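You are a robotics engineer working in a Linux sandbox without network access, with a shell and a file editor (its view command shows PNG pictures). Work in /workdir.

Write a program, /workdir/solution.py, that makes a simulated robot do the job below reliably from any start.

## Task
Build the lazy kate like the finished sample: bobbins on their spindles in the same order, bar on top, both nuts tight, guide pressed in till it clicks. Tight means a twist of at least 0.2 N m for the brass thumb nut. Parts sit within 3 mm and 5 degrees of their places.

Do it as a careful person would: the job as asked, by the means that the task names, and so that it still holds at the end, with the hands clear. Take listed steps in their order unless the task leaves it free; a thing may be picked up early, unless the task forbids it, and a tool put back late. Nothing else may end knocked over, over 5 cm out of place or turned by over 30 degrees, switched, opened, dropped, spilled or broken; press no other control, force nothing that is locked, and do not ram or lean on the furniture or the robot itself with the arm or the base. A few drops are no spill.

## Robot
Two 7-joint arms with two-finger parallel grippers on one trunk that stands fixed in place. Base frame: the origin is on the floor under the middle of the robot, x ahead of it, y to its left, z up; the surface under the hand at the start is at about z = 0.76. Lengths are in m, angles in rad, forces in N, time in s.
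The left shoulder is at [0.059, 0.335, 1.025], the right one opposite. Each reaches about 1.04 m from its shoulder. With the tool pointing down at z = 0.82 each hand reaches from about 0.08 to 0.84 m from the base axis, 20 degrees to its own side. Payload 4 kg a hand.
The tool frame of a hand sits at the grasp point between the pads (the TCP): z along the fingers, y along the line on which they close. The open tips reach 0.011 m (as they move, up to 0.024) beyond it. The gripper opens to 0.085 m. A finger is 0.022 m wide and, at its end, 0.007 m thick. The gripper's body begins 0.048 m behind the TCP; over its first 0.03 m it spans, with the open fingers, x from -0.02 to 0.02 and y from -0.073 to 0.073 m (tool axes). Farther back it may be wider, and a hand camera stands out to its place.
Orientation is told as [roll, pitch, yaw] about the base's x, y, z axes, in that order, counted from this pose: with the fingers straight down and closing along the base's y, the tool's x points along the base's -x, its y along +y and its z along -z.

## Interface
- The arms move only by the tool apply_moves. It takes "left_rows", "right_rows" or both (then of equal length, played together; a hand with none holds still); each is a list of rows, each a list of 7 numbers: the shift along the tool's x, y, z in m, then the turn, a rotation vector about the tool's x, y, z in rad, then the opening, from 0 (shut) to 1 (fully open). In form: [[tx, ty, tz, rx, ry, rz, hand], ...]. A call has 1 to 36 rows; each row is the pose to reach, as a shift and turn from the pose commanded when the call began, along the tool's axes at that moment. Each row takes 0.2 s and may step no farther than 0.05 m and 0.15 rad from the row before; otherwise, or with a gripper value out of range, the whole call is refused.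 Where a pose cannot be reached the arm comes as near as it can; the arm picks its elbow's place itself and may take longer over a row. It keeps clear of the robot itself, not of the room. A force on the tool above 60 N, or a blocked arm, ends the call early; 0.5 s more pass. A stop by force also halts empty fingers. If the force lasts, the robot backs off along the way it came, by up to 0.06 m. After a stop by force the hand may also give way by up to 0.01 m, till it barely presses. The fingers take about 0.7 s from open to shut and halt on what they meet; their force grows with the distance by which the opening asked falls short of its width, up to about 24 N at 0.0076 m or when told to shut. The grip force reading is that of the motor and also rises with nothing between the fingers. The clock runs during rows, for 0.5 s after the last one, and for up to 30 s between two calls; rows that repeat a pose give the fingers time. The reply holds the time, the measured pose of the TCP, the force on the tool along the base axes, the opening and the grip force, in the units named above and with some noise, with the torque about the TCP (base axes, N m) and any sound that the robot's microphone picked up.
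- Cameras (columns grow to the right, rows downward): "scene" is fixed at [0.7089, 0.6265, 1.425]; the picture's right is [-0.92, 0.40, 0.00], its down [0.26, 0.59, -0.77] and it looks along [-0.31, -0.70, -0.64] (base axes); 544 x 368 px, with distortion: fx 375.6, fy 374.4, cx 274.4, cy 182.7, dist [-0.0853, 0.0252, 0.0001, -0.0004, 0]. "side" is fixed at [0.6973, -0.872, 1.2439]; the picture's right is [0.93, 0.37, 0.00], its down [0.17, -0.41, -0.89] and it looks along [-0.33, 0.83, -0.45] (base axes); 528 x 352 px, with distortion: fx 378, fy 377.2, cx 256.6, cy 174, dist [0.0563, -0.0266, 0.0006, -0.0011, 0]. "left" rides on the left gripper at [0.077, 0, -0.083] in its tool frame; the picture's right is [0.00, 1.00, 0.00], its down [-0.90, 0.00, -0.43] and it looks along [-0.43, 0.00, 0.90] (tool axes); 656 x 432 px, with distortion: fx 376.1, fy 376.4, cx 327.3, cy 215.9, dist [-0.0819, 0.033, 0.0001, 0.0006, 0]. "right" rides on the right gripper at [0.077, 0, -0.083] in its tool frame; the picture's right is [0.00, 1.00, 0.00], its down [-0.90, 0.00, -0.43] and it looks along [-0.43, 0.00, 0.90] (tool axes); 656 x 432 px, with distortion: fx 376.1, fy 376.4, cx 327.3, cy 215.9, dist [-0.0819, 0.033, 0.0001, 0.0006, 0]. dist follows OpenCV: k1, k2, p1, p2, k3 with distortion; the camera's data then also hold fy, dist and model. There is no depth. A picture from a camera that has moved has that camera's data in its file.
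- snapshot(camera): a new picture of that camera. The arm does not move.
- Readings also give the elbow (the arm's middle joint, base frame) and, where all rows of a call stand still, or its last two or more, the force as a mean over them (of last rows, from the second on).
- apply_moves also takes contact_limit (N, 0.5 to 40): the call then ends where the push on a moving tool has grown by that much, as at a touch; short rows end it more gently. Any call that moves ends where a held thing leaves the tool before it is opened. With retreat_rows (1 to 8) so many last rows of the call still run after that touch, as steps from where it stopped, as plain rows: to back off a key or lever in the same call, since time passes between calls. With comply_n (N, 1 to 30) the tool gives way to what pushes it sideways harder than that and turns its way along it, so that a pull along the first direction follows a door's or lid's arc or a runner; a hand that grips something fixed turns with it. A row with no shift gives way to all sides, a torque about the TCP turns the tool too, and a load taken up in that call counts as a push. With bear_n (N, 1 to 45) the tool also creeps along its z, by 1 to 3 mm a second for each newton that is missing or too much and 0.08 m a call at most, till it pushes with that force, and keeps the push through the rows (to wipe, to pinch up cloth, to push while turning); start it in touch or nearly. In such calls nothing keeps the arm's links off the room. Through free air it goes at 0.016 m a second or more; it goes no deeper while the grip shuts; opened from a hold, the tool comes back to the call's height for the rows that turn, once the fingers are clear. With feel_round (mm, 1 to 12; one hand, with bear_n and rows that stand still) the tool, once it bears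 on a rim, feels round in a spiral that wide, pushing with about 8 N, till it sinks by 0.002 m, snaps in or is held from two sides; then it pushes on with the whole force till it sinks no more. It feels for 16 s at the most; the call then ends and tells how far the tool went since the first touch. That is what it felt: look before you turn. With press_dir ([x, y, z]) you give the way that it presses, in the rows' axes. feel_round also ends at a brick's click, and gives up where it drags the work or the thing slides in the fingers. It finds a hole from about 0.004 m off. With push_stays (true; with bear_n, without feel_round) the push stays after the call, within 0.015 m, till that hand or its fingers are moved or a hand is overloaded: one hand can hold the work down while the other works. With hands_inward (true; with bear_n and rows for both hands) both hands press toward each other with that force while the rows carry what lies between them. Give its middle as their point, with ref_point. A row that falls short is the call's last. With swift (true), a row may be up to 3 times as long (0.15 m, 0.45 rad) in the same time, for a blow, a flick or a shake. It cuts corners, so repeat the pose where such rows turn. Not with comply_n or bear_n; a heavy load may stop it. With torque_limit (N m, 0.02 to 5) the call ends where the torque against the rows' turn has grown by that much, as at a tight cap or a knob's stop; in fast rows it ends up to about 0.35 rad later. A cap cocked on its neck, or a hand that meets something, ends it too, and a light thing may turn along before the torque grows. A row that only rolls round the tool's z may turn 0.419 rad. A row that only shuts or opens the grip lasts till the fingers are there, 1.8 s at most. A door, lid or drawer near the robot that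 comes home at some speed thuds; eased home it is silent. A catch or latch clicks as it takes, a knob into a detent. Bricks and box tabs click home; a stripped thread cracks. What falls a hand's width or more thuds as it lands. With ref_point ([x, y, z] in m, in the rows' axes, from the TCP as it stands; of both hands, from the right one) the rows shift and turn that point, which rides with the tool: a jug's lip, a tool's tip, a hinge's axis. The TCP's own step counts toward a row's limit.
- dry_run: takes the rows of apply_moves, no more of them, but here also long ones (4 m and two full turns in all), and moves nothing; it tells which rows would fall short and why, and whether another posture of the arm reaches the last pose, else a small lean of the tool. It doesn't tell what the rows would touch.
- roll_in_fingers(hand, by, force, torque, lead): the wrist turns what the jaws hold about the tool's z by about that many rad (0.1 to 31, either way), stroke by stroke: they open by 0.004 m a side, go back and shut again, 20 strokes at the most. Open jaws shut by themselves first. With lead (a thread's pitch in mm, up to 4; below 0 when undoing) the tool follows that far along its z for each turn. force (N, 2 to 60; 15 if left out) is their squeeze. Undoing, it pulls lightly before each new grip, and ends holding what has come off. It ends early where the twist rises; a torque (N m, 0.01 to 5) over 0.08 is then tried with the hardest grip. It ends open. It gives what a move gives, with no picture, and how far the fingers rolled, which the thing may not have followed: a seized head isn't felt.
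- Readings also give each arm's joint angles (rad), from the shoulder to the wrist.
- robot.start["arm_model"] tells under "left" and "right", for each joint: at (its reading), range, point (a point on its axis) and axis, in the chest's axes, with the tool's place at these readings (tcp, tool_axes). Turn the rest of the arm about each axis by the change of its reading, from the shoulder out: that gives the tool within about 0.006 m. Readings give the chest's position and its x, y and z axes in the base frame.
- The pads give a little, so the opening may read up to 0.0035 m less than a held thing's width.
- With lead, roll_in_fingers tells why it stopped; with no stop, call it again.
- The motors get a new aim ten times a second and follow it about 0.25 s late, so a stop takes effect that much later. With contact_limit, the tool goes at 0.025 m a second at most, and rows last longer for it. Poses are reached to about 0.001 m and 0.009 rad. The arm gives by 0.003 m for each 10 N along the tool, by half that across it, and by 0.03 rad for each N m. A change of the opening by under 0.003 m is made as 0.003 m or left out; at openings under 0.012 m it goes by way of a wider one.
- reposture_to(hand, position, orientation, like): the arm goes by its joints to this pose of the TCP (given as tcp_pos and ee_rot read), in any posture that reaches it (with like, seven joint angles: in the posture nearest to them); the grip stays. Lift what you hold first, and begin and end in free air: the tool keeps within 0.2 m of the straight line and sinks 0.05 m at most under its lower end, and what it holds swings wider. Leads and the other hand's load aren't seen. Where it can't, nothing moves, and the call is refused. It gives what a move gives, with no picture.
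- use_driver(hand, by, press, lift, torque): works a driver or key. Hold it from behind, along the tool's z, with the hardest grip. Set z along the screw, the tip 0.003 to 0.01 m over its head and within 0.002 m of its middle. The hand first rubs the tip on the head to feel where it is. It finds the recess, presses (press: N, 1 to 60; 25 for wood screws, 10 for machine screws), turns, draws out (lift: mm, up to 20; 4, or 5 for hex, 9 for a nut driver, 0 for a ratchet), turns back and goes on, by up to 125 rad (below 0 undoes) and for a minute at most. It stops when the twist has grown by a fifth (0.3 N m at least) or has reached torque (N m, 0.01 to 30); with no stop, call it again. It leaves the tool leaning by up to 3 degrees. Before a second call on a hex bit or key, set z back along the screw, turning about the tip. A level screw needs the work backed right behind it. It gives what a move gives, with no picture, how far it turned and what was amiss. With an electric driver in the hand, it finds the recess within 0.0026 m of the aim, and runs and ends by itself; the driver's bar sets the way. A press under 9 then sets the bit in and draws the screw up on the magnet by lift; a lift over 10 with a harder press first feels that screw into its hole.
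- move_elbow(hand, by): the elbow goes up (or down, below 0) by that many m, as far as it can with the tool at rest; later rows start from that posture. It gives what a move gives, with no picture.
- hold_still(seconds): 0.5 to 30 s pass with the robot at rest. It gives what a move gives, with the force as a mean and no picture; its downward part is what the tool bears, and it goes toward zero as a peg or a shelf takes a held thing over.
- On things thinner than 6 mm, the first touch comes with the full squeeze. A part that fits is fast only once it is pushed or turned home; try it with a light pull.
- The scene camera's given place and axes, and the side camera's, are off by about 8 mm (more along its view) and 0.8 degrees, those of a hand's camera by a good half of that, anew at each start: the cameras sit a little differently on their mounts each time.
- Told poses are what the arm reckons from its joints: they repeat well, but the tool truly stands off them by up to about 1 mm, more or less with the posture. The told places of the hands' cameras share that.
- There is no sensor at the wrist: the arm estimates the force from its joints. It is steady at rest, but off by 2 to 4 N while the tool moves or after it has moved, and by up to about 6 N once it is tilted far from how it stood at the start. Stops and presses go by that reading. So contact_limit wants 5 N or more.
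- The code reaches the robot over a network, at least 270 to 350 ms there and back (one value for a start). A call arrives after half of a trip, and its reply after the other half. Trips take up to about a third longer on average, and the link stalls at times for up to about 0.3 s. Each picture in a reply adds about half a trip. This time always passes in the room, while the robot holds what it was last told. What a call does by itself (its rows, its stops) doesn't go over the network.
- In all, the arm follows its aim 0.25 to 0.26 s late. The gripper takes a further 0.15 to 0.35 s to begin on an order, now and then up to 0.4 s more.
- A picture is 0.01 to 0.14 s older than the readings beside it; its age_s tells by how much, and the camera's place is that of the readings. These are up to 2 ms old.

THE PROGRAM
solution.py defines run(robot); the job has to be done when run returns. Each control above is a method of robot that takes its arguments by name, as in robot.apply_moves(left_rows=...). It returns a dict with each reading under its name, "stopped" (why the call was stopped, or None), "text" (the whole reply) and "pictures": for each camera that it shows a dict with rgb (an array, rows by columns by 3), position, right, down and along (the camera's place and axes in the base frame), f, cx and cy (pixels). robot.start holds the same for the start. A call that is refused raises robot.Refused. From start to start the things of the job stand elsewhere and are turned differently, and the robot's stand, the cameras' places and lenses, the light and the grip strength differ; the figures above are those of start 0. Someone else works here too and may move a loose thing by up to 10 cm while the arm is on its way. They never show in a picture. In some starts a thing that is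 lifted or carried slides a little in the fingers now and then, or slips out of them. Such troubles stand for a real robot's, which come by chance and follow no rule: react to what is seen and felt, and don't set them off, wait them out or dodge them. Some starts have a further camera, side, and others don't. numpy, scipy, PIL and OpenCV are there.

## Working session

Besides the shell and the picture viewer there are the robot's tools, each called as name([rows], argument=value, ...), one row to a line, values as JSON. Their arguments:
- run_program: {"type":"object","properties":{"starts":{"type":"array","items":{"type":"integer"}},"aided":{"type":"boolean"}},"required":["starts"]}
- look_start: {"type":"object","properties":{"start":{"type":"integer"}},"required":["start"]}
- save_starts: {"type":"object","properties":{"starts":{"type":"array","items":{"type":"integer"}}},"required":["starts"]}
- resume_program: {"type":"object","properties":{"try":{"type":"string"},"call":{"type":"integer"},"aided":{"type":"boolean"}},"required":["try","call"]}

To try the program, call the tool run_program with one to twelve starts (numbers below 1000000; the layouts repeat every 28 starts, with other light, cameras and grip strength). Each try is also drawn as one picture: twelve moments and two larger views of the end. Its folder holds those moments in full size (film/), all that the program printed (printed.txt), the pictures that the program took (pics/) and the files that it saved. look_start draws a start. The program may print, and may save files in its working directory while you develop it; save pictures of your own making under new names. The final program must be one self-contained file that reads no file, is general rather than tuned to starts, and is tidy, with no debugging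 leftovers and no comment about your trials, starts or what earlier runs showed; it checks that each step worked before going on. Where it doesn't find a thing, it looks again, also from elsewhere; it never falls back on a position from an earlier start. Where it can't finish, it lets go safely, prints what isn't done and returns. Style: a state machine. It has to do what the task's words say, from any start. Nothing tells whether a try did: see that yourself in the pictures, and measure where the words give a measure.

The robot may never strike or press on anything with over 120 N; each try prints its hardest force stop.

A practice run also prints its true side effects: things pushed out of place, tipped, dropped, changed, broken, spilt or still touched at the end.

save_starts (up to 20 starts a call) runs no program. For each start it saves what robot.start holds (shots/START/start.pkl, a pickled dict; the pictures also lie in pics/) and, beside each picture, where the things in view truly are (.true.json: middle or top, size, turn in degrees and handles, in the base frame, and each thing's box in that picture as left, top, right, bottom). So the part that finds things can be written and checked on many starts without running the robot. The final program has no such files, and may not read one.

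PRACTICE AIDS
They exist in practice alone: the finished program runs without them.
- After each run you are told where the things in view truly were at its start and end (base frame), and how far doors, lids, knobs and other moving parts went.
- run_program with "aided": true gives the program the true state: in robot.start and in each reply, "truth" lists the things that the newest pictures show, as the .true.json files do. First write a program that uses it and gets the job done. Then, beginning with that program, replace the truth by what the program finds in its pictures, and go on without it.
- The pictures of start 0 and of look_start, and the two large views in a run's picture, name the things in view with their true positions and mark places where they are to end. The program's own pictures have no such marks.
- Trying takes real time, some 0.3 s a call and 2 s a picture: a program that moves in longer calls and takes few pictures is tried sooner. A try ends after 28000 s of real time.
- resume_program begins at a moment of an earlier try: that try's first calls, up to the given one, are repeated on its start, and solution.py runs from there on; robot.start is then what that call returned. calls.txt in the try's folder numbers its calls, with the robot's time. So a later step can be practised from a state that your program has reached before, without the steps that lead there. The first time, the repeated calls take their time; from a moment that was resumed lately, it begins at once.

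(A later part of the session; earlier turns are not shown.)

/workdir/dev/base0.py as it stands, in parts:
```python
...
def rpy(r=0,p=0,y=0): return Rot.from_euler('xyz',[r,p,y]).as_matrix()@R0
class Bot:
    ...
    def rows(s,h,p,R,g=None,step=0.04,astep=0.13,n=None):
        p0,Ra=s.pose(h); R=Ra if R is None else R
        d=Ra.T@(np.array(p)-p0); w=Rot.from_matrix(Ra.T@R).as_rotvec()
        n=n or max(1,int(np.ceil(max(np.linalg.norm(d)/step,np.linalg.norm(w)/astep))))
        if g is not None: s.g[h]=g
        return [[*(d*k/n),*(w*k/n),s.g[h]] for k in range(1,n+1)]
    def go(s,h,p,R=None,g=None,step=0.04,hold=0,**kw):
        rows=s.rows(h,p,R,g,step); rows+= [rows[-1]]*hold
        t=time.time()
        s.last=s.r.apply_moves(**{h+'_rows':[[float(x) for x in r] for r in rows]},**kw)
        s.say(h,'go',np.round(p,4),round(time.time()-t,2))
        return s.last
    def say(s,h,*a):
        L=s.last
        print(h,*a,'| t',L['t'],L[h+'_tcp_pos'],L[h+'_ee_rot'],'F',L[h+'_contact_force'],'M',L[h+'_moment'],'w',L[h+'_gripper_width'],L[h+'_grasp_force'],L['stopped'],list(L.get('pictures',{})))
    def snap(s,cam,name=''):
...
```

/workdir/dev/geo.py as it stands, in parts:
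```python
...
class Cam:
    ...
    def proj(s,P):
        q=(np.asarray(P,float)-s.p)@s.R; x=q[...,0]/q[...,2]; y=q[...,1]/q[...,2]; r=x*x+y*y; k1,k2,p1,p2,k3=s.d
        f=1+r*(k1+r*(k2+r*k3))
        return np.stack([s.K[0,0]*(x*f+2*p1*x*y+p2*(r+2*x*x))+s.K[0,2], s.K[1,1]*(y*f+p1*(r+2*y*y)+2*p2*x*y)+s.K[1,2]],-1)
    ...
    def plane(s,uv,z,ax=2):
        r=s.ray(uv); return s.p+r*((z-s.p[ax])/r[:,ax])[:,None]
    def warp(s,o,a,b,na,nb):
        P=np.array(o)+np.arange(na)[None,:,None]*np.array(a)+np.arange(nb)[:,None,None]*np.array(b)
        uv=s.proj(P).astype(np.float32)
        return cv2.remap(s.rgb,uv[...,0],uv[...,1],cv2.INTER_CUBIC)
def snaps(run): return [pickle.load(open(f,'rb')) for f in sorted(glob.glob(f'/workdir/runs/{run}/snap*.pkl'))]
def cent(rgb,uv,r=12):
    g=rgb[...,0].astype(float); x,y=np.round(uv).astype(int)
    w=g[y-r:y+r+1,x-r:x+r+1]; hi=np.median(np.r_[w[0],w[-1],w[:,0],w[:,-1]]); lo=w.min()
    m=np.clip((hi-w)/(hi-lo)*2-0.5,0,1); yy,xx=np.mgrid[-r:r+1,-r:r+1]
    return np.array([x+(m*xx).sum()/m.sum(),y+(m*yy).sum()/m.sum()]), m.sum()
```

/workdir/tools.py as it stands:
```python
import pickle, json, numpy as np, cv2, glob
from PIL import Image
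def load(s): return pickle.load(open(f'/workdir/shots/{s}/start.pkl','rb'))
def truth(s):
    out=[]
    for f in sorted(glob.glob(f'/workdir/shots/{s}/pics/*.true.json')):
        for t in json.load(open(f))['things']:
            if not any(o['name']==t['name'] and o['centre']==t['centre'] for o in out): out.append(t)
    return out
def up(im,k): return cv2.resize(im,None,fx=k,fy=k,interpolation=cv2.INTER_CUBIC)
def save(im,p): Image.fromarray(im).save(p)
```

View /workdir/tmp/a.png

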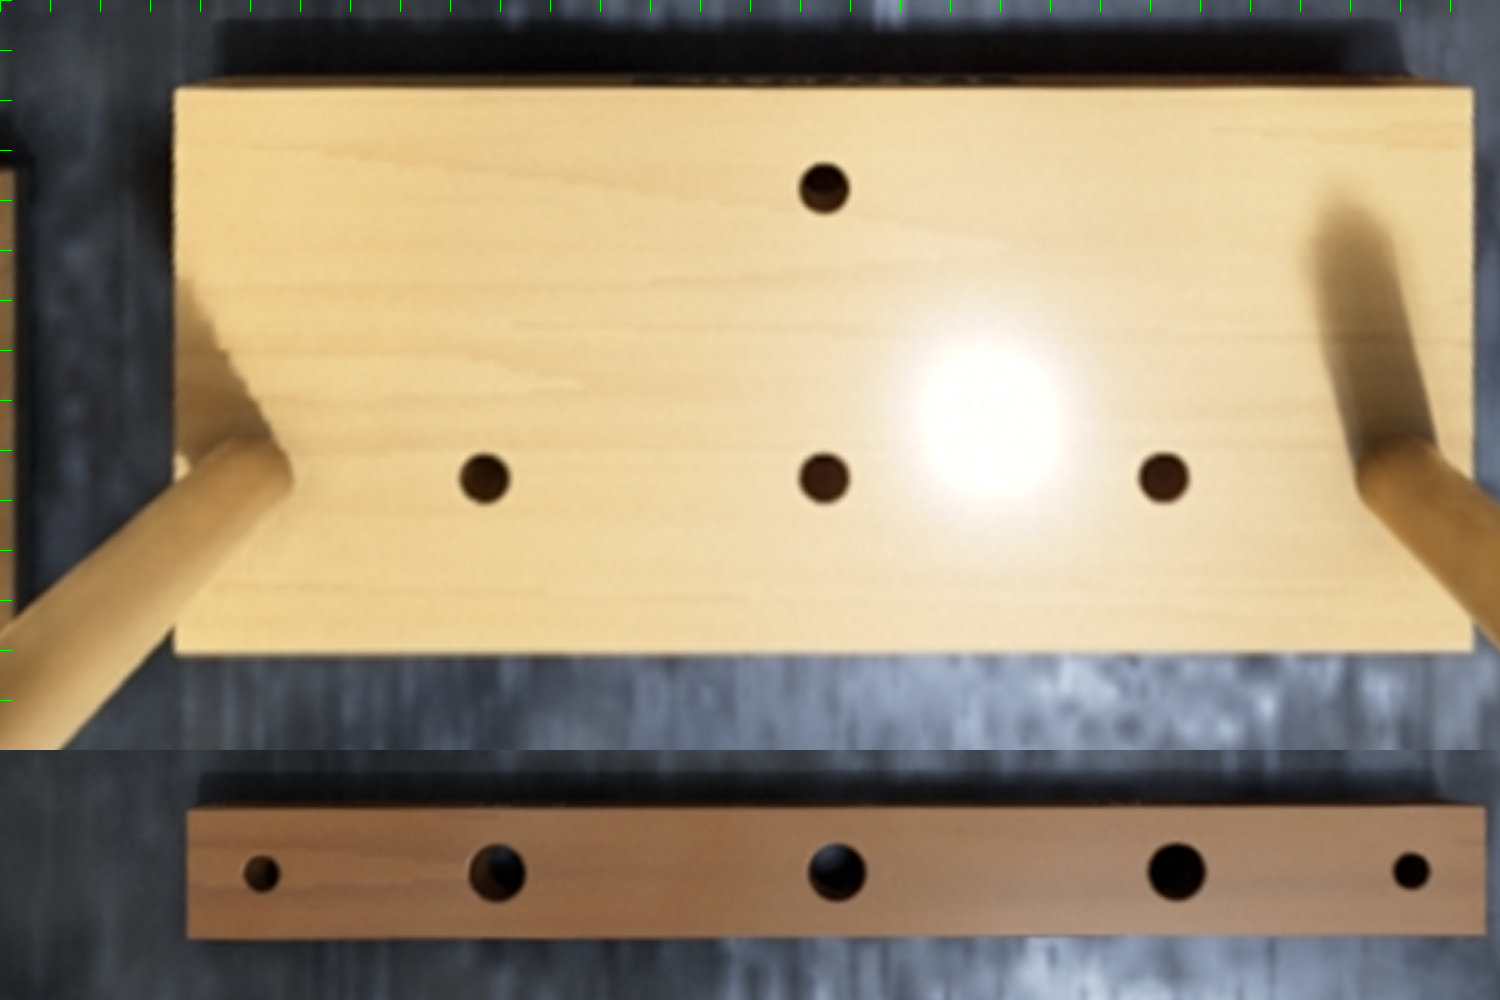

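View /workdir/tmp/b.png

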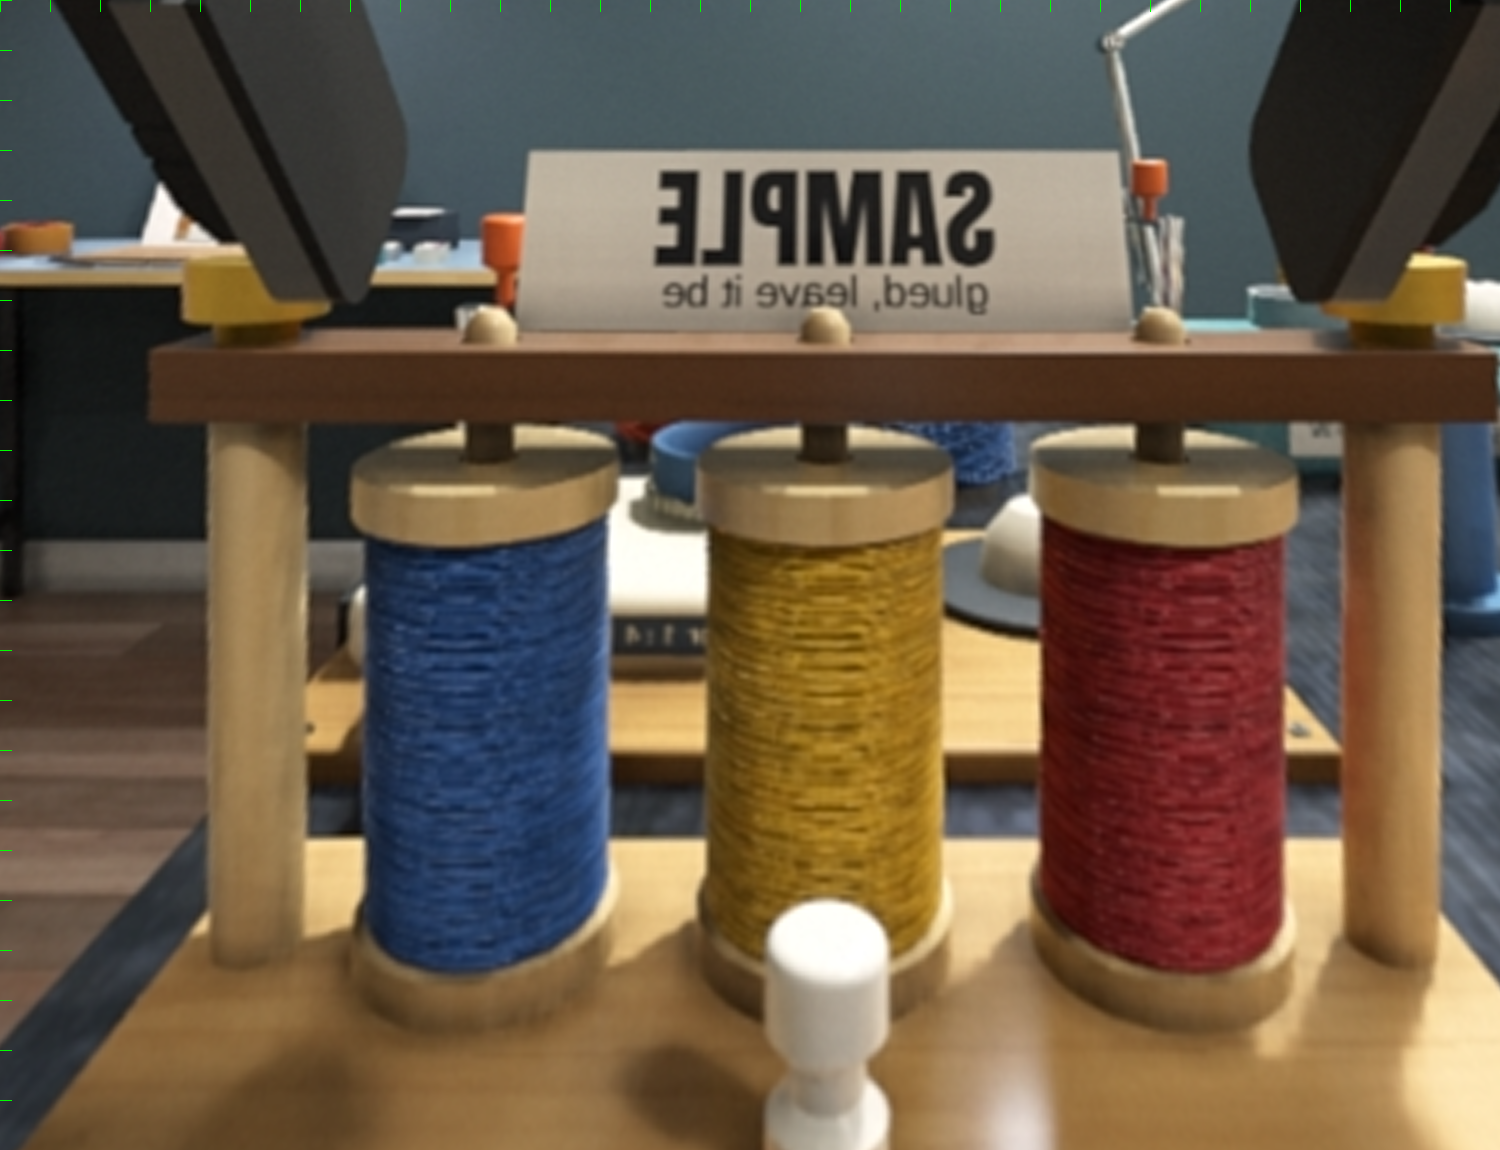

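```bash
cd /workdir; cat dev/base0.py > solution.py; cat >> solution.py <<'E'
def run(robot):
    b=Bot(robot)
    b.go('left',[0.45,0.4,1.1],rpy())
    for i,(p,R) in enumerate([([0.60,-0.06,0.99],rpy()),([0.60,-0.06,0.99],rpy(0,0,0.6)),([0.60,-0.06,0.99],rpy(0,0,-0.8)),([0.60,-0.06,0.99],rpy(0,0,-1.6)),([0.60,-0.06,0.99],rpy(0,0,-2.4)),([0.58,-0.06,0.99],rpy(0,0,-3.1)),([0.60,-0.06,0.99],rpy(0,0,-1.6))]):
        o=b.go('right',p,R); print(o['right_joint angles'],o["right joints allow a turn about the tool's z of"]); b.snap('right','cal')
    b.go('right',[0.58,-0.3,1.1],rpy(0,0,0))
    b.go('right',[0.58,-0.58,1.03],rpy(0,0.0,0.38)); b.snap('side','grip')
    b.go('right',[0.58,-0.58,1.03],rpy(0,0.0,0.38),g=0,hold=5); b.snap('side','grip')
    b.go('right',[0.58,-0.58,1.03],rpy(0,0.0,0.38-1.57)); b.snap('side','grip')
    b.go('right',[0.58,-0.58,1.03],rpy(0,0.0,0.38-1.57),g=0.5,hold=5); b.snap('side','grip')
    b.go('right',[0.58,-0.58,1.03],rpy(0,0.0,0.38-1.57),g=1,hold=5); b.snap('side','grip')
    b.go('right',[0.53,-0.2,1.03],rpy(),g=0)
    b.snap('right','closed')
    b.go('right',[0.525,-0.10,0.85],rpy())
    b.go('right',[0.525,-0.10,0.70],rpy(),contact_limit=6)
    b.go('right',[0.525,-0.10,0.795],rpy())
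    o=b.go('right',[0.57,-0.10,0.795],rpy(),contact_limit=25); print(o['text'])
    b.go('right',[0.525,-0.10,0.795],rpy())
    b.go('right',[0.5,-0.10,1.0],rpy()); o=b.snap('right','after'); print(o['truth'])
    b.go('left',[0.59,0.17,1.0],rpy(),g=0)
    b.go('left',[0.60,0.16,0.795],rpy())
    o=b.go('left',[0.65,0.16,0.795],rpy(),contact_limit=25); print(o['text'])
    b.go('left',[0.60,0.16,0.795],rpy())
    b.go('left',[0.59,0.17,1.0],rpy(),g=0); o=b.snap('left','after'); print(o['truth'])
E
```

```text
(no output)
```

run_program(starts=[0], aided=true)

```text
start 0: the program ran to its end; ended at 69 s after 41 calls; force stops 0; side effects: none; picture: runs/004_start0/film.png
truly, at the start (base frame, m): wooden spindle middle [0.628, 0.303, 0.84], turned -73.0 degrees; red bobbin middle [0.496, 0.077, 0.809], turned 10.0 degrees; wooden spindle middle [0.642, 0.255, 0.84], turned -73.0 degrees; yellow bobbin middle [0.484, 0.208, 0.809], turned -56.0 degrees; wooden spindle middle [0.657, 0.207, 0.84], turned -73.0 degrees; blue bobbin middle [0.468, 0.305, 0.809], turned -171.0 degrees; top bar middle [0.484, -0.348, 0.767], turned -90.0 degrees; brass thumb nut middle [0.513, -0.178, 0.768], turned -10.0 degrees; brass thumb nut middle [0.462, -0.038, 0.768], turned -155.0 degrees; white thread guide middle [0.564, 0.222, 0.788], turned -47.0 degrees; lazy kate base middle [0.613, -0.06, 0.842], turned -90.0 degrees; finished sample kate middle [0.633, -0.365, 0.854], turned -90.0 degrees; spindle stand middle [0.65, 0.231, 0.776], turned -73.0 degrees
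truly, at the end (base frame, m): wooden spindle middle [0.631, 0.302, 0.84], turned -67.0 degrees; red bobbin middle [0.496, 0.077, 0.809], turned 10.0 degrees; wooden spindle middle [0.65, 0.256, 0.84], turned -67.0 degrees; yellow bobbin middle [0.484, 0.208, 0.809], turned -56.0 degrees; wooden spindle middle [0.669, 0.209, 0.84], turned -67.0 degrees; blue bobbin middle [0.468, 0.305, 0.809], turned -171.0 degrees; top bar middle [0.484, -0.348, 0.767], turned -90.0 degrees; brass thumb nut middle [0.513, -0.178, 0.768], turned -10.0 degrees; brass thumb nut middle [0.462, -0.038, 0.768], turned -155.0 degrees; white thread guide middle [0.564, 0.222, 0.788], turned -47.0 degrees; spindle stand middle [0.66, 0.233, 0.776], turned -67.0 degrees; lazy kate base middle [0.629, -0.059, 0.842], turned -86.0 degrees; finished sample kate middle [0.633, -0.365, 0.854], turned -90.0 degrees; empty spool middle [0.9, 0.11, 0.811], turned -90.0 degrees; ball winder core middle [0.84, -0.03, 0.807], turned -90.0 degrees; empty spool middle [0.92, 0.19, 0.811], turned -90.0 degrees
truly, parts that move: ball winder crank turns from 0 (shut) to 360 (open) degrees: 0 at the start, 0 to 0 on the way, 0 at the end; ball winder guide arm turns from 0 (shut) to 75 (open) degrees: 0 at the start, 0 to 0 on the way, 0 at the end; ball winder chuck turns from 0 (shut) to 360 (open) degrees: 0 at the start, 0 to 0 on the way, 0 at the end
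one []
left go [0.59 0.17 1.  ] 1.09 | t 67.8 [0.5903, 0.1698, 1.0006] [-0.002, 0.003, -0.002] F [-0.2, -0.5, -0.8] M [0.02, -0.16, 0.02] w 0.0 19.4 None []
snap left after 1.04 0.022
[{'name': 'wooden spindle', 'centre': [0.631, 0.302, 0.84], 'size': [0.01, 0.01, 0.148], 'yaw': -67.0, 'tilt': 0, 'foot_top_z': [0.766, 0.914]}, {'name': 'red bobbin', 'centre': [0.496, 0.077, 0.809], 'size': [0.052, 0.052, 0.098], 'yaw': 10.0, 'tilt': 0, 'foot_top_z': [0.76, 0.858]}, {'name': 'wooden spindle', 'centre': [0.65, 0.256, 0.84], 'size': [0.01, 0.01, 0.148], 'yaw': -67.0, 'tilt': 0, 'foot_top_z': [0.766, 0.914]}, {'name': 'yellow bobbin', 'centre': [0.484, 0.208, 0.809], 'size': [0.052, 0.052, 0.098], 'yaw': -56.0, 'tilt': 0, 'foot_top_z': [0.76, 0.858]}, {'name': 'wooden spindle', 'centre': [0.669, 0.209, 0.84], 'size': [0.01, 0.01, 0.148], 'yaw': -67.0, 'tilt': 0, 'foot_top_z': [0.766, 0.914]}, {'name': 'blue bobbin', 'centre': [0.468, 0.305, 0.809], 'size': [0.052, 0.052, 0.098], 'yaw': -171.0, 'tilt': 0, 'foot_top_z': [0.76, 0.858]}, {'name': 'top bar', 'centre': [0.484, -0.348, 0.767], 'size': [0.26, 0.026, 0.014], 'yaw': -90.0, 'tilt': 0, 'foot_top_z': [0.76, 0.774]}, {'name': 'brass thumb nut', 'centre': [0.513, -0.178, 0.768], 'size': [0.027, 0.027, 0.016], 'yaw': -10.0, 'tilt': 0, 'foot_top_z': [0.76, 0.776]}, {'name': 'brass thumb nut', 'centre': [0.462, -0.038, 0.768], 'size': [0.027, 0.027, 0.016], 'yaw': -155.0, 'tilt': 0, 'foot_top_z': [0.76, 0.776]}, {'name': 'white thread guide', 'centre': [0.564, 0.222, 0.788], 'size': [0.019, 0.019, 0.056], 'yaw': -47.0, 'tilt': 0, 'foot_top_z': [0.76, 0.816]}, {'name': 'spindle stand', 'centre': [0.66, 0.233, 0.776], 'size': [0.19, 0.05, 0.032], 'yaw': -67.0, 'tilt': 0, 'foot_top_z': [0.76, 0.792]}, {'name': 'lazy kate base',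 'centre': [0.629, -0.059, 0.842], 'size': [0.26, 0.113, 0.164], 'yaw': -86.0, 'tilt': 0, 'foot_top_z': [0.76, 0.924]}, {'name': 'finished sample kate', 'centre': [0.633, -0.365, 0.854], 'size': [0.26, 0.113, 0.189], 'yaw': -90.0, 'tilt': 0, 'foot_top_z': [0.76, 0.949]}, {'name': 'empty spool', 'centre': [0.9, 0.11, 0.811], 'size': [0.058, 0.058, 0.103], 'yaw': -90.0, 'tilt': 0, 'foot_top_z': [0.76, 0.863]}, {'name': 'ball winder core', 'centre': [0.84, -0.03, 0.807], 'size': [0.058, 0.058, 0.095], 'yaw': -90.0, 'tilt': 0, 'foot_top_z': [0.76, 0.855]}, {'name': 'empty spool', 'centre': [0.92, 0.19, 0.811], 'size': [0.058, 0.058, 0.103], 'yaw': -90.0, 'tilt': 0, 'foot_top_z': [0.76, 0.863]}]
```

```bash
cd /workdir; grep -E '^(right|left) go|^\[[-0-9]' runs/004_start0/printed.txt | cut -c1-200; cat > tmp/a.py <<'E'
import sys; sys.path.insert(0,'/workdir/dev')
from geo import *
S=snaps('004_start0')
ims=[]
for s in S[7:12]:
    c=Cam(s['pic']); tcp=np.array(s['read']['right_tcp_pos'])
    a=np.array([np.cos(0.38),np.sin(0.38),0])
    im=c.warp(tcp-a*0.13+[0,0,0.24],a*0.0005,[0,0,-0.0005],520,600)
    for i in range(0,520,20): im[:8,i]=(0,255,0)
    for i in range(0,600,20): im[i,:8]=(0,255,0)
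    cv2.circle(im,(260,480),3,(255,0,0),-1)
    ims.append(im)
ims.append(cv2.resize(S[12]['pic']['rgb'],(520,600)))
save(np.vstack([np.hstack(ims[:3]),np.hstack(ims[3:])]),'tmp/a.png')
ims=[cv2.resize(s['pic']['rgb'],(492,324)) for s in S[:6]]
save(np.vstack([np.hstack(ims[:3]),np.hstack(ims[3:])]),'tmp/b.png')
E
python3 tmp/a.py
```

```text
left go [0.45 0.4  1.1 ] 0.92 | t 1.9 [0.4497, 0.3999, 1.1005] [-0.004, 0.0, -0.002] F [-0.1, -0.4, -0.1] M [0.02, -0.16, -0.03] w 0.0852 0.0 None []
right go [ 0.6  -0.06  0.99] 0.8 | t 3.7 [0.6007, -0.0595, 0.9896] [0.0, 0.006, 0.0] F [-1.1, 1.9, -0.4] M [-0.2, -0.35, -0.07] w 0.0852 0.1 None []
[0.246, 0.833, -0.572, 0.874, 0.41, 1.529, 2.466] [6.109, -0.698]
right go [ 0.6  -0.06  0.99] 0.8 | t 6.1 [0.5993, -0.0605, 0.9908] [-0.002, -0.005, 0.599] F [-0.8, 0.8, -0.6] M [-0.07, -0.06, -0.17] w 0.0852 0.1 None []
[0.202, 0.843, -0.693, 0.897, 0.501, 1.532, 3.016] [6.283, -0.175]
right go [ 0.6  -0.06  0.99] 1.33 | t 9.7 [0.6001, -0.0592, 0.99] [-0.003, -0.005, -0.803] F [-2.0, 1.2, 0.8] M [-0.19, -0.44, -0.09] w 0.0852 0.0 None []
[0.307, 0.801, -0.405, 0.885, 0.293, 1.503, 1.719] [5.236, -1.571]
right go [ 0.6  -0.06  0.99] 1.18 | t 12.4 [0.6001, -0.0605, 0.9895] [0.0, 0.003, -1.599] F [-0.5, -0.1, -1.3] M [0.1, -0.16, -0.03] w 0.0852 0.1 None []
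[0.361, 0.777, -0.244, 0.901, 0.169, 1.48, 0.99] [4.538, -2.269]
right go [ 0.6  -0.06  0.99] 1.02 | t 15.2 [0.5998, -0.0605, 0.9897] [-0.004, 0.004, -2.4] F [-1.7, 0.7, 0.3] M [-0.19, -0.1, -0.23] w 0.0852 0.1 None []
[0.428, 0.763, -0.079, 0.906, 0.051, 1.471, 0.253] [3.665, -3.142]
right go [ 0.58 -0.06  0.99] 0.89 | t 17.8 [0.5803, -0.0597, 0.9912] [0.002, 0.002, -3.098] F [-0.9, 0.5, -0.8] M [0.03, -0.23, 0.02] w 0.0852 0.0 None []
[0.51, 0.71, 0.07, 0.998, -0.044, 1.433, -0.407] [2.967, -3.84]
right go [ 0.6  -0.06  0.99] 1.27 | t 21.6 [0.6002, -0.0599, 0.9885] [-0.004, -0.003, -1.595] F [-0.3, -0.4, -1.1] M [0.07, -0.07, 0.09] w 0.0852 0.0 None []
[0.361, 0.784, -0.255, 0.89, 0.18, 1.489, 0.988] [4.363, -2.269]
right go [ 0.58 -0.3   1.1 ] 1.46 | t 25.6 [0.5789, -0.3, 1.1008] [0.003, 0.0, 0.0] F [-1.2, 1.3, -0.7] M [-0.15, -0.29, 0.03] w 0.0852 0.0 None []
right go [ 0.58 -0.58  1.03] 1.29 | t 28.1 [0.5776, -0.5098, 1.0475] [-0.004, -0.004, 0.279] F [0.7, 0.1, -1.0] M [-0.09, 0.0, -0.1] w 0.0852 0.0 None []
right go [ 0.58 -0.58  1.03] 0.78 | t 30.6 [0.5772, -0.5119, 1.0464] [-0.004, -0.004, 0.279] F [-0.3, 0.9, 0.3] M [-0.2, -0.09, 0.0] w 0.0 16.2 None []
right go [ 0.58 -0.58  1.03] 1.73 | t 34.4 [0.5804, -0.5795, 1.0301] [-0.002, -0.004, -1.191] F [-1.1, 0.2, 0.6] M [-0.04, -0.03, -0.01] w 0.0 18.9 None []
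right go [ 0.58 -0.58  1.03] 0.85 | t 36.9 [0.58, -0.5805, 1.0305] [0.005, 0.0, -1.187] F [-0.7, 0.7, -0.3] M [-0.16, -0.12, 0.0] w 0.0429 0.1 None []
right go [ 0.58 -0.58  1.03] 0.85 | t 39.6 [0.5796, -0.5796, 1.03] [-0.002, 0.007, -1.194] F [-0.9, -0.6, 0.4] M [0.14, -0.32, 0.02] w 0.0852 0.1 None []
right go [ 0.53 -0.2   1.03] 1.48 | t 43.0 [0.5295, -0.1991, 1.0276] [-0.007, -0.002, 0.004] F [-1.5, 0.3, -1.4] M [-0.07, -0.45, 0.07] w 0.0 19.5 None []
right go [ 0.525 -0.1    0.85 ] 1.07 | t 45.6 [0.5249, -0.1006, 0.8499] [-0.002, -0.002, 0.0] F [-1.3, 2.1, 0.3] M [-0.27, -0.42, -0.15] w 0.0 19.5 None []
right go [ 0.525 -0.1    0.7  ] 1.87 | t 49.5 [0.5243, -0.0999, 0.7839] [0.001, 0.0, -0.005] F [-0.4, -0.8, 1.0] M [-0.02, -0.08, 0.19] w 0.0 19.4 stopped in row 2 (right hand): the force on the tool 
right go [ 0.525 -0.1    0.795] 1.15 | t 50.6 [0.5255, -0.1002, 0.7949] [0.001, 0.0, 0.003] F [-0.5, 0.9, -0.9] M [-0.29, -0.15, -0.11] w 0.0 19.5 None []
right go [ 0.57  -0.1    0.795] 2.35 | t 53.3 [0.5639, -0.0994, 0.7945] [0.0, 0.01, 0.01] F [-13.2, -2.1, 1.1] M [-0.26, -0.15, -0.05] w 0.0 19.6 None []
right go [ 0.525 -0.1    0.795] 1.0 | t 54.3 [0.5316, -0.1006, 0.7951] [0.0, -0.012, -0.007] F [0.3, 0.4, -0.3] M [-0.11, 0.12, -0.08] w 0.0 19.7 None []
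right go [ 0.5 -0.1  1. ] 1.42 | t 56.6 [0.5004, -0.0996, 1.0003] [0.0, -0.001, -0.005] F [-1.5, 2.5, -0.8] M [-0.41, -0.28, -0.19] w 0.0 19.5 None []
left go [0.59 0.17 1.  ] 1.55 | t 59.7 [0.59, 0.1688, 1.0] [-0.002, 0.002, 0.004] F [0.3, 0.1, 0.3] M [0.06, 0.06, -0.01] w 0.0 19.4 None []
left go [0.6   0.16  0.795] 1.26 | t 61.8 [0.6006, 0.1617, 0.7946] [0.0, 0.004, -0.005] F [0.1, -1.7, -0.1] M [0.25, 0.03, 0.07] w 0.0 19.5 None []
left go [0.65  0.16  0.795] 2.21 | t 64.6 [0.6489, 0.16, 0.7957] [0.003, -0.005, 0.0] F [-1.2, -0.5, 0.5] M [-0.01, -0.17, -0.05] w 0.0 19.3 None []
left go [0.6   0.16  0.795] 0.88 | t 65.8 [0.6006, 0.1598, 0.7947] [-0.003, -0.005, 0.0] F [0.4, -1.0, 0.1] M [0.19, 0.01, 0.14] w 0.0 19.9 None []
left go [0.59 0.17 1.  ] 1.09 | t 67.8 [0.5903, 0.1698, 1.0006] [-0.002, 0.003, -0.002] F [-0.2, -0.5, -0.8] M [0.02, -0.16, 0.02] w 0.0 19.4 None []
```

View /workdir/tmp/a.png

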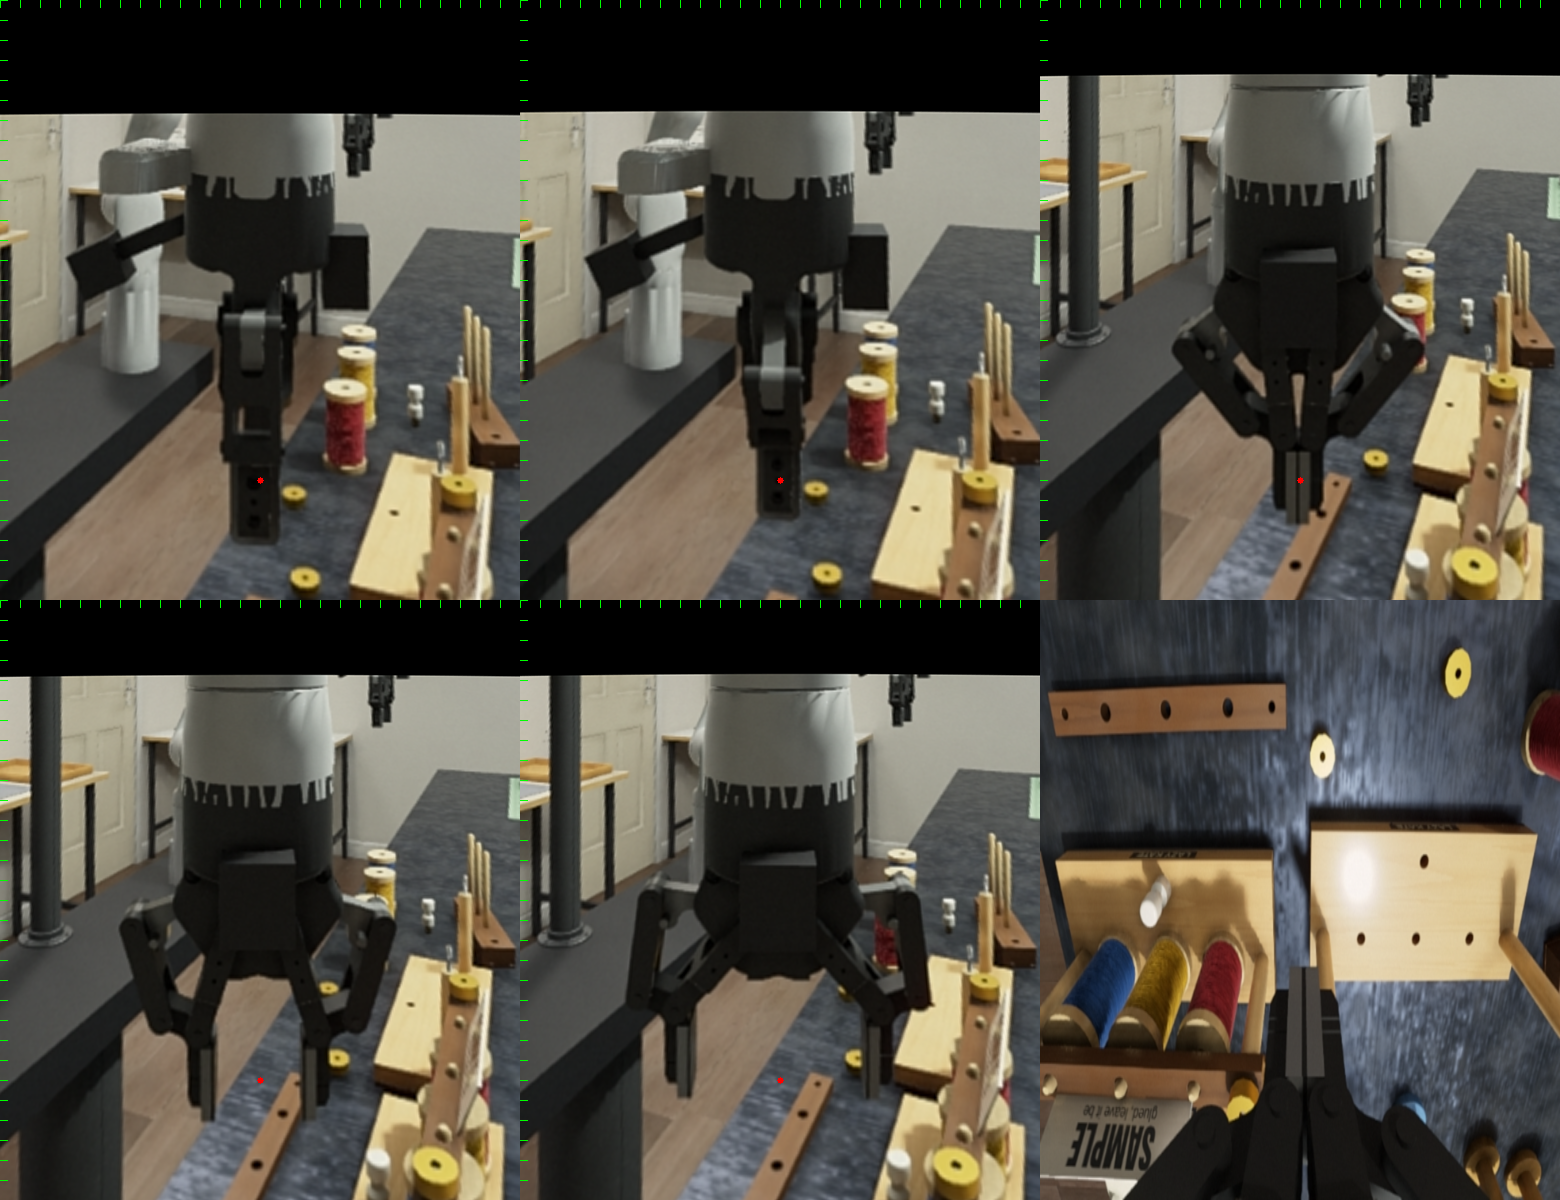

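View /workdir/tmp/b.png

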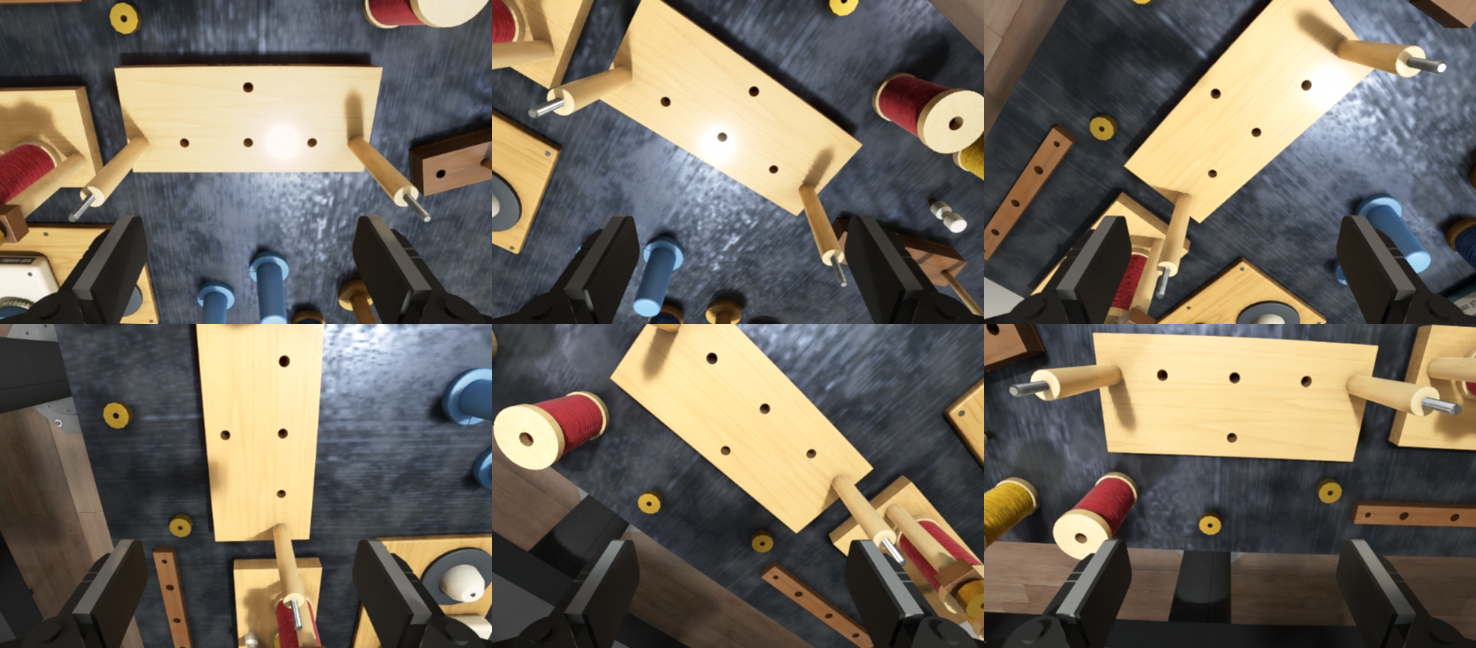

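```bash
cd /workdir; cat > tmp/a.py <<'E'
import sys; sys.path.insert(0,'/workdir/dev')
from geo import *
S=snaps('004_start0')[:7]; S2=snaps('003_start0')[:6]
H=np.array([[0,-.068],[0,0],[0,.068],[-.058,0]])
def holes(x):
    c,s=np.cos(x[2]),np.sin(x[2]); return np.c_[H@np.array([[c,s],[-s,c]])+x[:2],np.full(4,x[3])]
for name,SS in (('yaw',S),('all',S+S2)):
    O=[]
    for s in SS:
        c=Cam(s['pic']); uv=c.proj(holes([0.635,-0.06,0,0.79]))
        for _ in range(2): uv=np.array([cent(c.rgb,u,13)[0] for u in uv])
        O.append(uv)
    def f(x): return np.concatenate([(Cam(s['pic'],x[:6]).proj(holes(x[6:]))-o).ravel() for s,o in zip(SS,O)]+[x[:3]/0.005*0.3,x[3:6]/0.008*0.3])
    r=least_squares(f,np.r_[np.zeros(6),0.635,-0.06,0,0.79]); print(name,r.x.round(4).tolist(), np.abs(r.fun).max(), r.fun.std())
    for s,o in zip(SS,O):
        e=Cam(s['pic'],r.x[:6]).plane(o,r.x[9])-holes(r.x[6:]); print((e.mean(0)*1000).round(2),(e.std(0)*1000).round(2))
np.save('tmp/d_right0.npy',r.x[:6])
E
python3 tmp/a.py
cat dev/base0.py > solution.py; cat >> solution.py <<'E'
def run(robot):
    b=Bot(robot)
    b.go('right',[0.60,-0.2,1.0],rpy(0,-0.5,0.2))
    def raw(rows,**kw):
        b.last=robot.apply_moves(right_rows=rows,**kw); b.say('right',rows[-1][:6],len(rows),kw)
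    for i in range(3): raw([[0,0,0,0,0,0,1]])
    b.last=robot.hold_still(seconds=2); b.say('right','hold')
    for i in range(6): raw([[0,0.0003,0,0,0,0,1]])
    for i in range(6): raw([[0,-0.0003,0,0,0,0,1]])
    for i in range(3): raw([[0,0.01,0,0,0,0,1]]); raw([[0,-0.01,0,0,0,0,1]])
    for i in range(3): raw([[0,0.01,0,0,0,0,1]]*4); raw([[0,-0.01,0,0,0,0,1]]*4)
    for i in range(3): raw([[0,0.01,0,0,0,0,1]],contact_limit=8); raw([[0,-0.01,0,0,0,0,1]],contact_limit=8)
    for i in range(2): raw([[0,0.001*k,0,0,0,0,1] for k in range(1,11)]); raw([[0,-0.001*k,0,0,0,0,1] for k in range(1,11)])
    print(robot.dry_run(right_rows=[[0,0,0.1,0,0,0,1],[0,0,0.1,0,0,2.0,1],[-0.5,0,0.1,0,0,0,1]]))
    print(robot.dry_run(right_rows=[[0,0,0.1,0,0,0,1]]))
E
```

```text
yaw [0.0002, 0.0029, 0.0009, 0.0049, -0.0112, 0.0078, 0.6355, -0.0599, -0.006, 0.7933] 0.4269991113359879 0.1919133133812729
[-0.04 -0.09  0.  ] [0.05 0.08 0.  ]
[-0.18  0.05  0.  ] [0.13 0.06 0.  ]
[ 0.19 -0.02  0.  ] [0.03 0.05 0.  ]
[ 0.24  0.01 -0.  ] [0.05 0.06 0.  ]
[-0.12 -0.01  0.  ] [0.04 0.04 0.  ]
[0.12 0.13 0.  ] [0.07 0.06 0.  ]
[-0.19 -0.06  0.  ] [0.09 0.02 0.  ]
all [0.0003, 0.0009, 0.005, 0.0046, -0.0101, 0.0007, 0.6354, -0.0596, 0.0005, 0.7893] 0.5874303427976315 0.2041167523734927
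[-0.13 -0.08  0.  ] [0.04 0.03 0.  ]
[-0.26  0.02  0.  ] [0.13 0.04 0.  ]
[ 0.15 -0.    0.  ] [0.06 0.07 0.  ]
[0.27 0.06 0.  ] [0.11 0.16 0.  ]
[-0.06 -0.01  0.  ] [0.08 0.16 0.  ]
[ 0.13  0.18 -0.  ] [0.12 0.12 0.  ]
[-0.18 -0.03  0.  ] [0.14 0.12 0.  ]
[ 0.08 -0.1   0.  ] [0.07 0.03 0.  ]
[ 0.1  -0.17  0.  ] [0.07 0.04 0.  ]
[-0.04  0.    0.  ] [0.05 0.07 0.  ]
[0.11 0.02 0.  ] [0.12 0.12 0.  ]
[0.21 0.03 0.  ] [0.11 0.1  0.  ]
[0.04 0.22 0.  ] [0.08 0.1  0.  ]
```

run_program(starts=[0])

```text
start 0: the program ran to its end; ended at 57 s after 41 calls; force stops 0; side effects: none; picture: runs/005_start0/film.png
truly, at the start (base frame, m): wooden spindle middle [0.628, 0.303, 0.84], turned -73.0 degrees; red bobbin middle [0.496, 0.077, 0.809], turned 10.0 degrees; wooden spindle middle [0.642, 0.255, 0.84], turned -73.0 degrees; yellow bobbin middle [0.484, 0.208, 0.809], turned -56.0 degrees; wooden spindle middle [0.657, 0.207, 0.84], turned -73.0 degrees; blue bobbin middle [0.468, 0.305, 0.809], turned -171.0 degrees; top bar middle [0.484, -0.348, 0.767], turned -90.0 degrees; brass thumb nut middle [0.513, -0.178, 0.768], turned -10.0 degrees; brass thumb nut middle [0.462, -0.038, 0.768], turned -155.0 degrees; white thread guide middle [0.564, 0.222, 0.788], turned -47.0 degrees; lazy kate base middle [0.613, -0.06, 0.842], turned -90.0 degrees; finished sample kate middle [0.633, -0.365, 0.854], turned -90.0 degrees; spindle stand middle [0.65, 0.231, 0.776], turned -73.0 degrees
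truly, at the end (base frame, m): wooden spindle middle [0.628, 0.303, 0.84], turned -73.0 degrees; red bobbin middle [0.496, 0.077, 0.809], turned 10.0 degrees; wooden spindle middle [0.642, 0.255, 0.84], turned -73.0 degrees; yellow bobbin middle [0.484, 0.208, 0.809], turned -56.0 degrees; wooden spindle middle [0.657, 0.207, 0.84], turned -73.0 degrees; blue bobbin middle [0.468, 0.305, 0.809], turned -171.0 degrees; top bar middle [0.484, -0.348, 0.767], turned -90.0 degrees; brass thumb nut middle [0.513, -0.178, 0.768], turned -10.0 degrees; brass thumb nut middle [0.462, -0.038, 0.768], turned -155.0 degrees; white thread guide middle [0.564, 0.222, 0.788], turned -47.0 degrees; finished sample kate middle [0.633, -0.365, 0.854], turned -90.0 degrees; lazy kate base middle [0.613, -0.06, 0.842], turned -90.0 degrees; ball winder core middle [0.84, -0.03, 0.807], turned -90.0 degrees; ball winder crank middle [0.76, -0.47, 0.823], turned to 0.0 degrees (shut 0.0, open 360.0); ball winder core middle [0.9, -0.11, 0.807], turned -90.0 degrees; spindle stand middle [0.65, 0.231, 0.776], turned -73.0 degrees
truly, parts that move: ball winder crank turns from 0 (shut) to 360 (open) degrees: 0 at the start, 0 to 0 on the way, 0 at the end
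01] F [-0.7, 1.3, -0.3] M [-0.07, -0.1, -0.23] w 0.0852 0.1 None []
right [0, 0.01, 0, 0, 0, 0] 4 {} | t 35.0 [0.5978, -0.1907, 0.9999] [0.0, -0.501, 0.201] F [-1.1, 0.3, 0.2] M [0.03, -0.18, -0.11] w 0.0852 0.0 None []
right [0, -0.01, 0, 0, 0, 0] 4 {} | t 36.6 [0.6001, -0.2004, 1.0002] [0.0, -0.501, 0.201] F [-1.2, 1.9, -0.9] M [-0.23, -0.31, -0.17] w 0.0852 0.0 None []
right [0, 0.01, 0, 0, 0, 0] 1 {'contact_limit': 8} | t 37.9 [0.5982, -0.1904, 1.0004] [0.0, -0.501, 0.201] F [-1.2, 1.2, -0.2] M [-0.07, -0.27, -0.13] w 0.0852 0.1 None []
right [0, -0.01, 0, 0, 0, 0] 1 {'contact_limit': 8} | t 39.1 [0.5995, -0.2002, 1.0005] [0.002, -0.501, 0.201] F [-0.8, 0.0, 0.4] M [0.07, -0.13, -0.17] w 0.0852 0.2 None []
right [0, 0.01, 0, 0, 0, 0] 1 {'contact_limit': 8} | t 40.4 [0.5979, -0.1904, 0.9996] [0.0, -0.501, 0.201] F [-1.1, 1.0, 0.3] M [0.0, -0.36, -0.03] w 0.0852 0.1 None []
right [0, -0.01, 0, 0, 0, 0] 1 {'contact_limit': 8} | t 41.6 [0.5991, -0.1998, 0.9996] [0.002, -0.501, 0.201] F [0.0, 1.1, -0.7] M [-0.13, -0.06, 0.06] w 0.0852 0.1 None []
right [0, 0.01, 0, 0, 0, 0] 1 {'contact_limit': 8} | t 42.9 [0.5979, -0.1898, 1.0006] [0.0, -0.501, 0.201] F [-1.0, 1.3, -0.4] M [-0.19, -0.38, -0.11] w 0.0852 0.0 None []
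right [0, -0.01, 0, 0, 0, 0] 1 {'contact_limit': 8} | t 44.3 [0.6004, -0.2, 1.0003] [0.0, -0.501, 0.201] F [0.0, 2.0, 0.1] M [-0.35, -0.03, -0.06] w 0.0852 0.1 None []
right [0, 0.01, 0, 0, 0, 0] 10 {} | t 47.1 [0.5976, -0.1908, 1.0001] [0.0, -0.501, 0.201] F [-0.2, 1.6, 0.5] M [-0.2, -0.24, -0.13] w 0.0852 0.2 None []
right [0, -0.01, 0, 0, 0, 0] 10 {} | t 50.0 [0.6007, -0.1998, 1.0002] [0.0, -0.501, 0.201] F [-1.6, 0.3, 0.0] M [-0.09, -0.22, -0.07] w 0.0852 0.0 None []
right [0, 0.01, 0, 0, 0, 0] 10 {} | t 52.9 [0.5976, -0.1907, 1.0003] [0.0, -0.501, 0.201] F [-0.2, 0.4, -0.4] M [-0.04, -0.22, -0.02] w 0.0852 0.1 None []
right [0, -0.01, 0, 0, 0, 0] 10 {} | t 55.7 [0.5997, -0.2005, 1.0002] [0.0, -0.501, 0.201] F [-1.3, 1.5, -1.1] M [-0.25, -0.3, -0.13] w 0.0852 0.1 None []
{'stopped': None, 'text': 'right hand would fall short: row 3 (row 3: joint 4 at its end (1 is at the shoulder); short by 0.244 m and 0.96 rad; no clear posture reaches the last pose from here)', 'right hand would fall short': 'row 3 (row 3: joint 4 at its end (1 is at the shoulder); short by 0.244 m and 0.96 rad; no clear posture reaches the last pose from here)', 'pictures': {}}
{'stopped': None, 'text': 'every row is in reach', 'every row is in reach': '', 'pictures': {}}
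```

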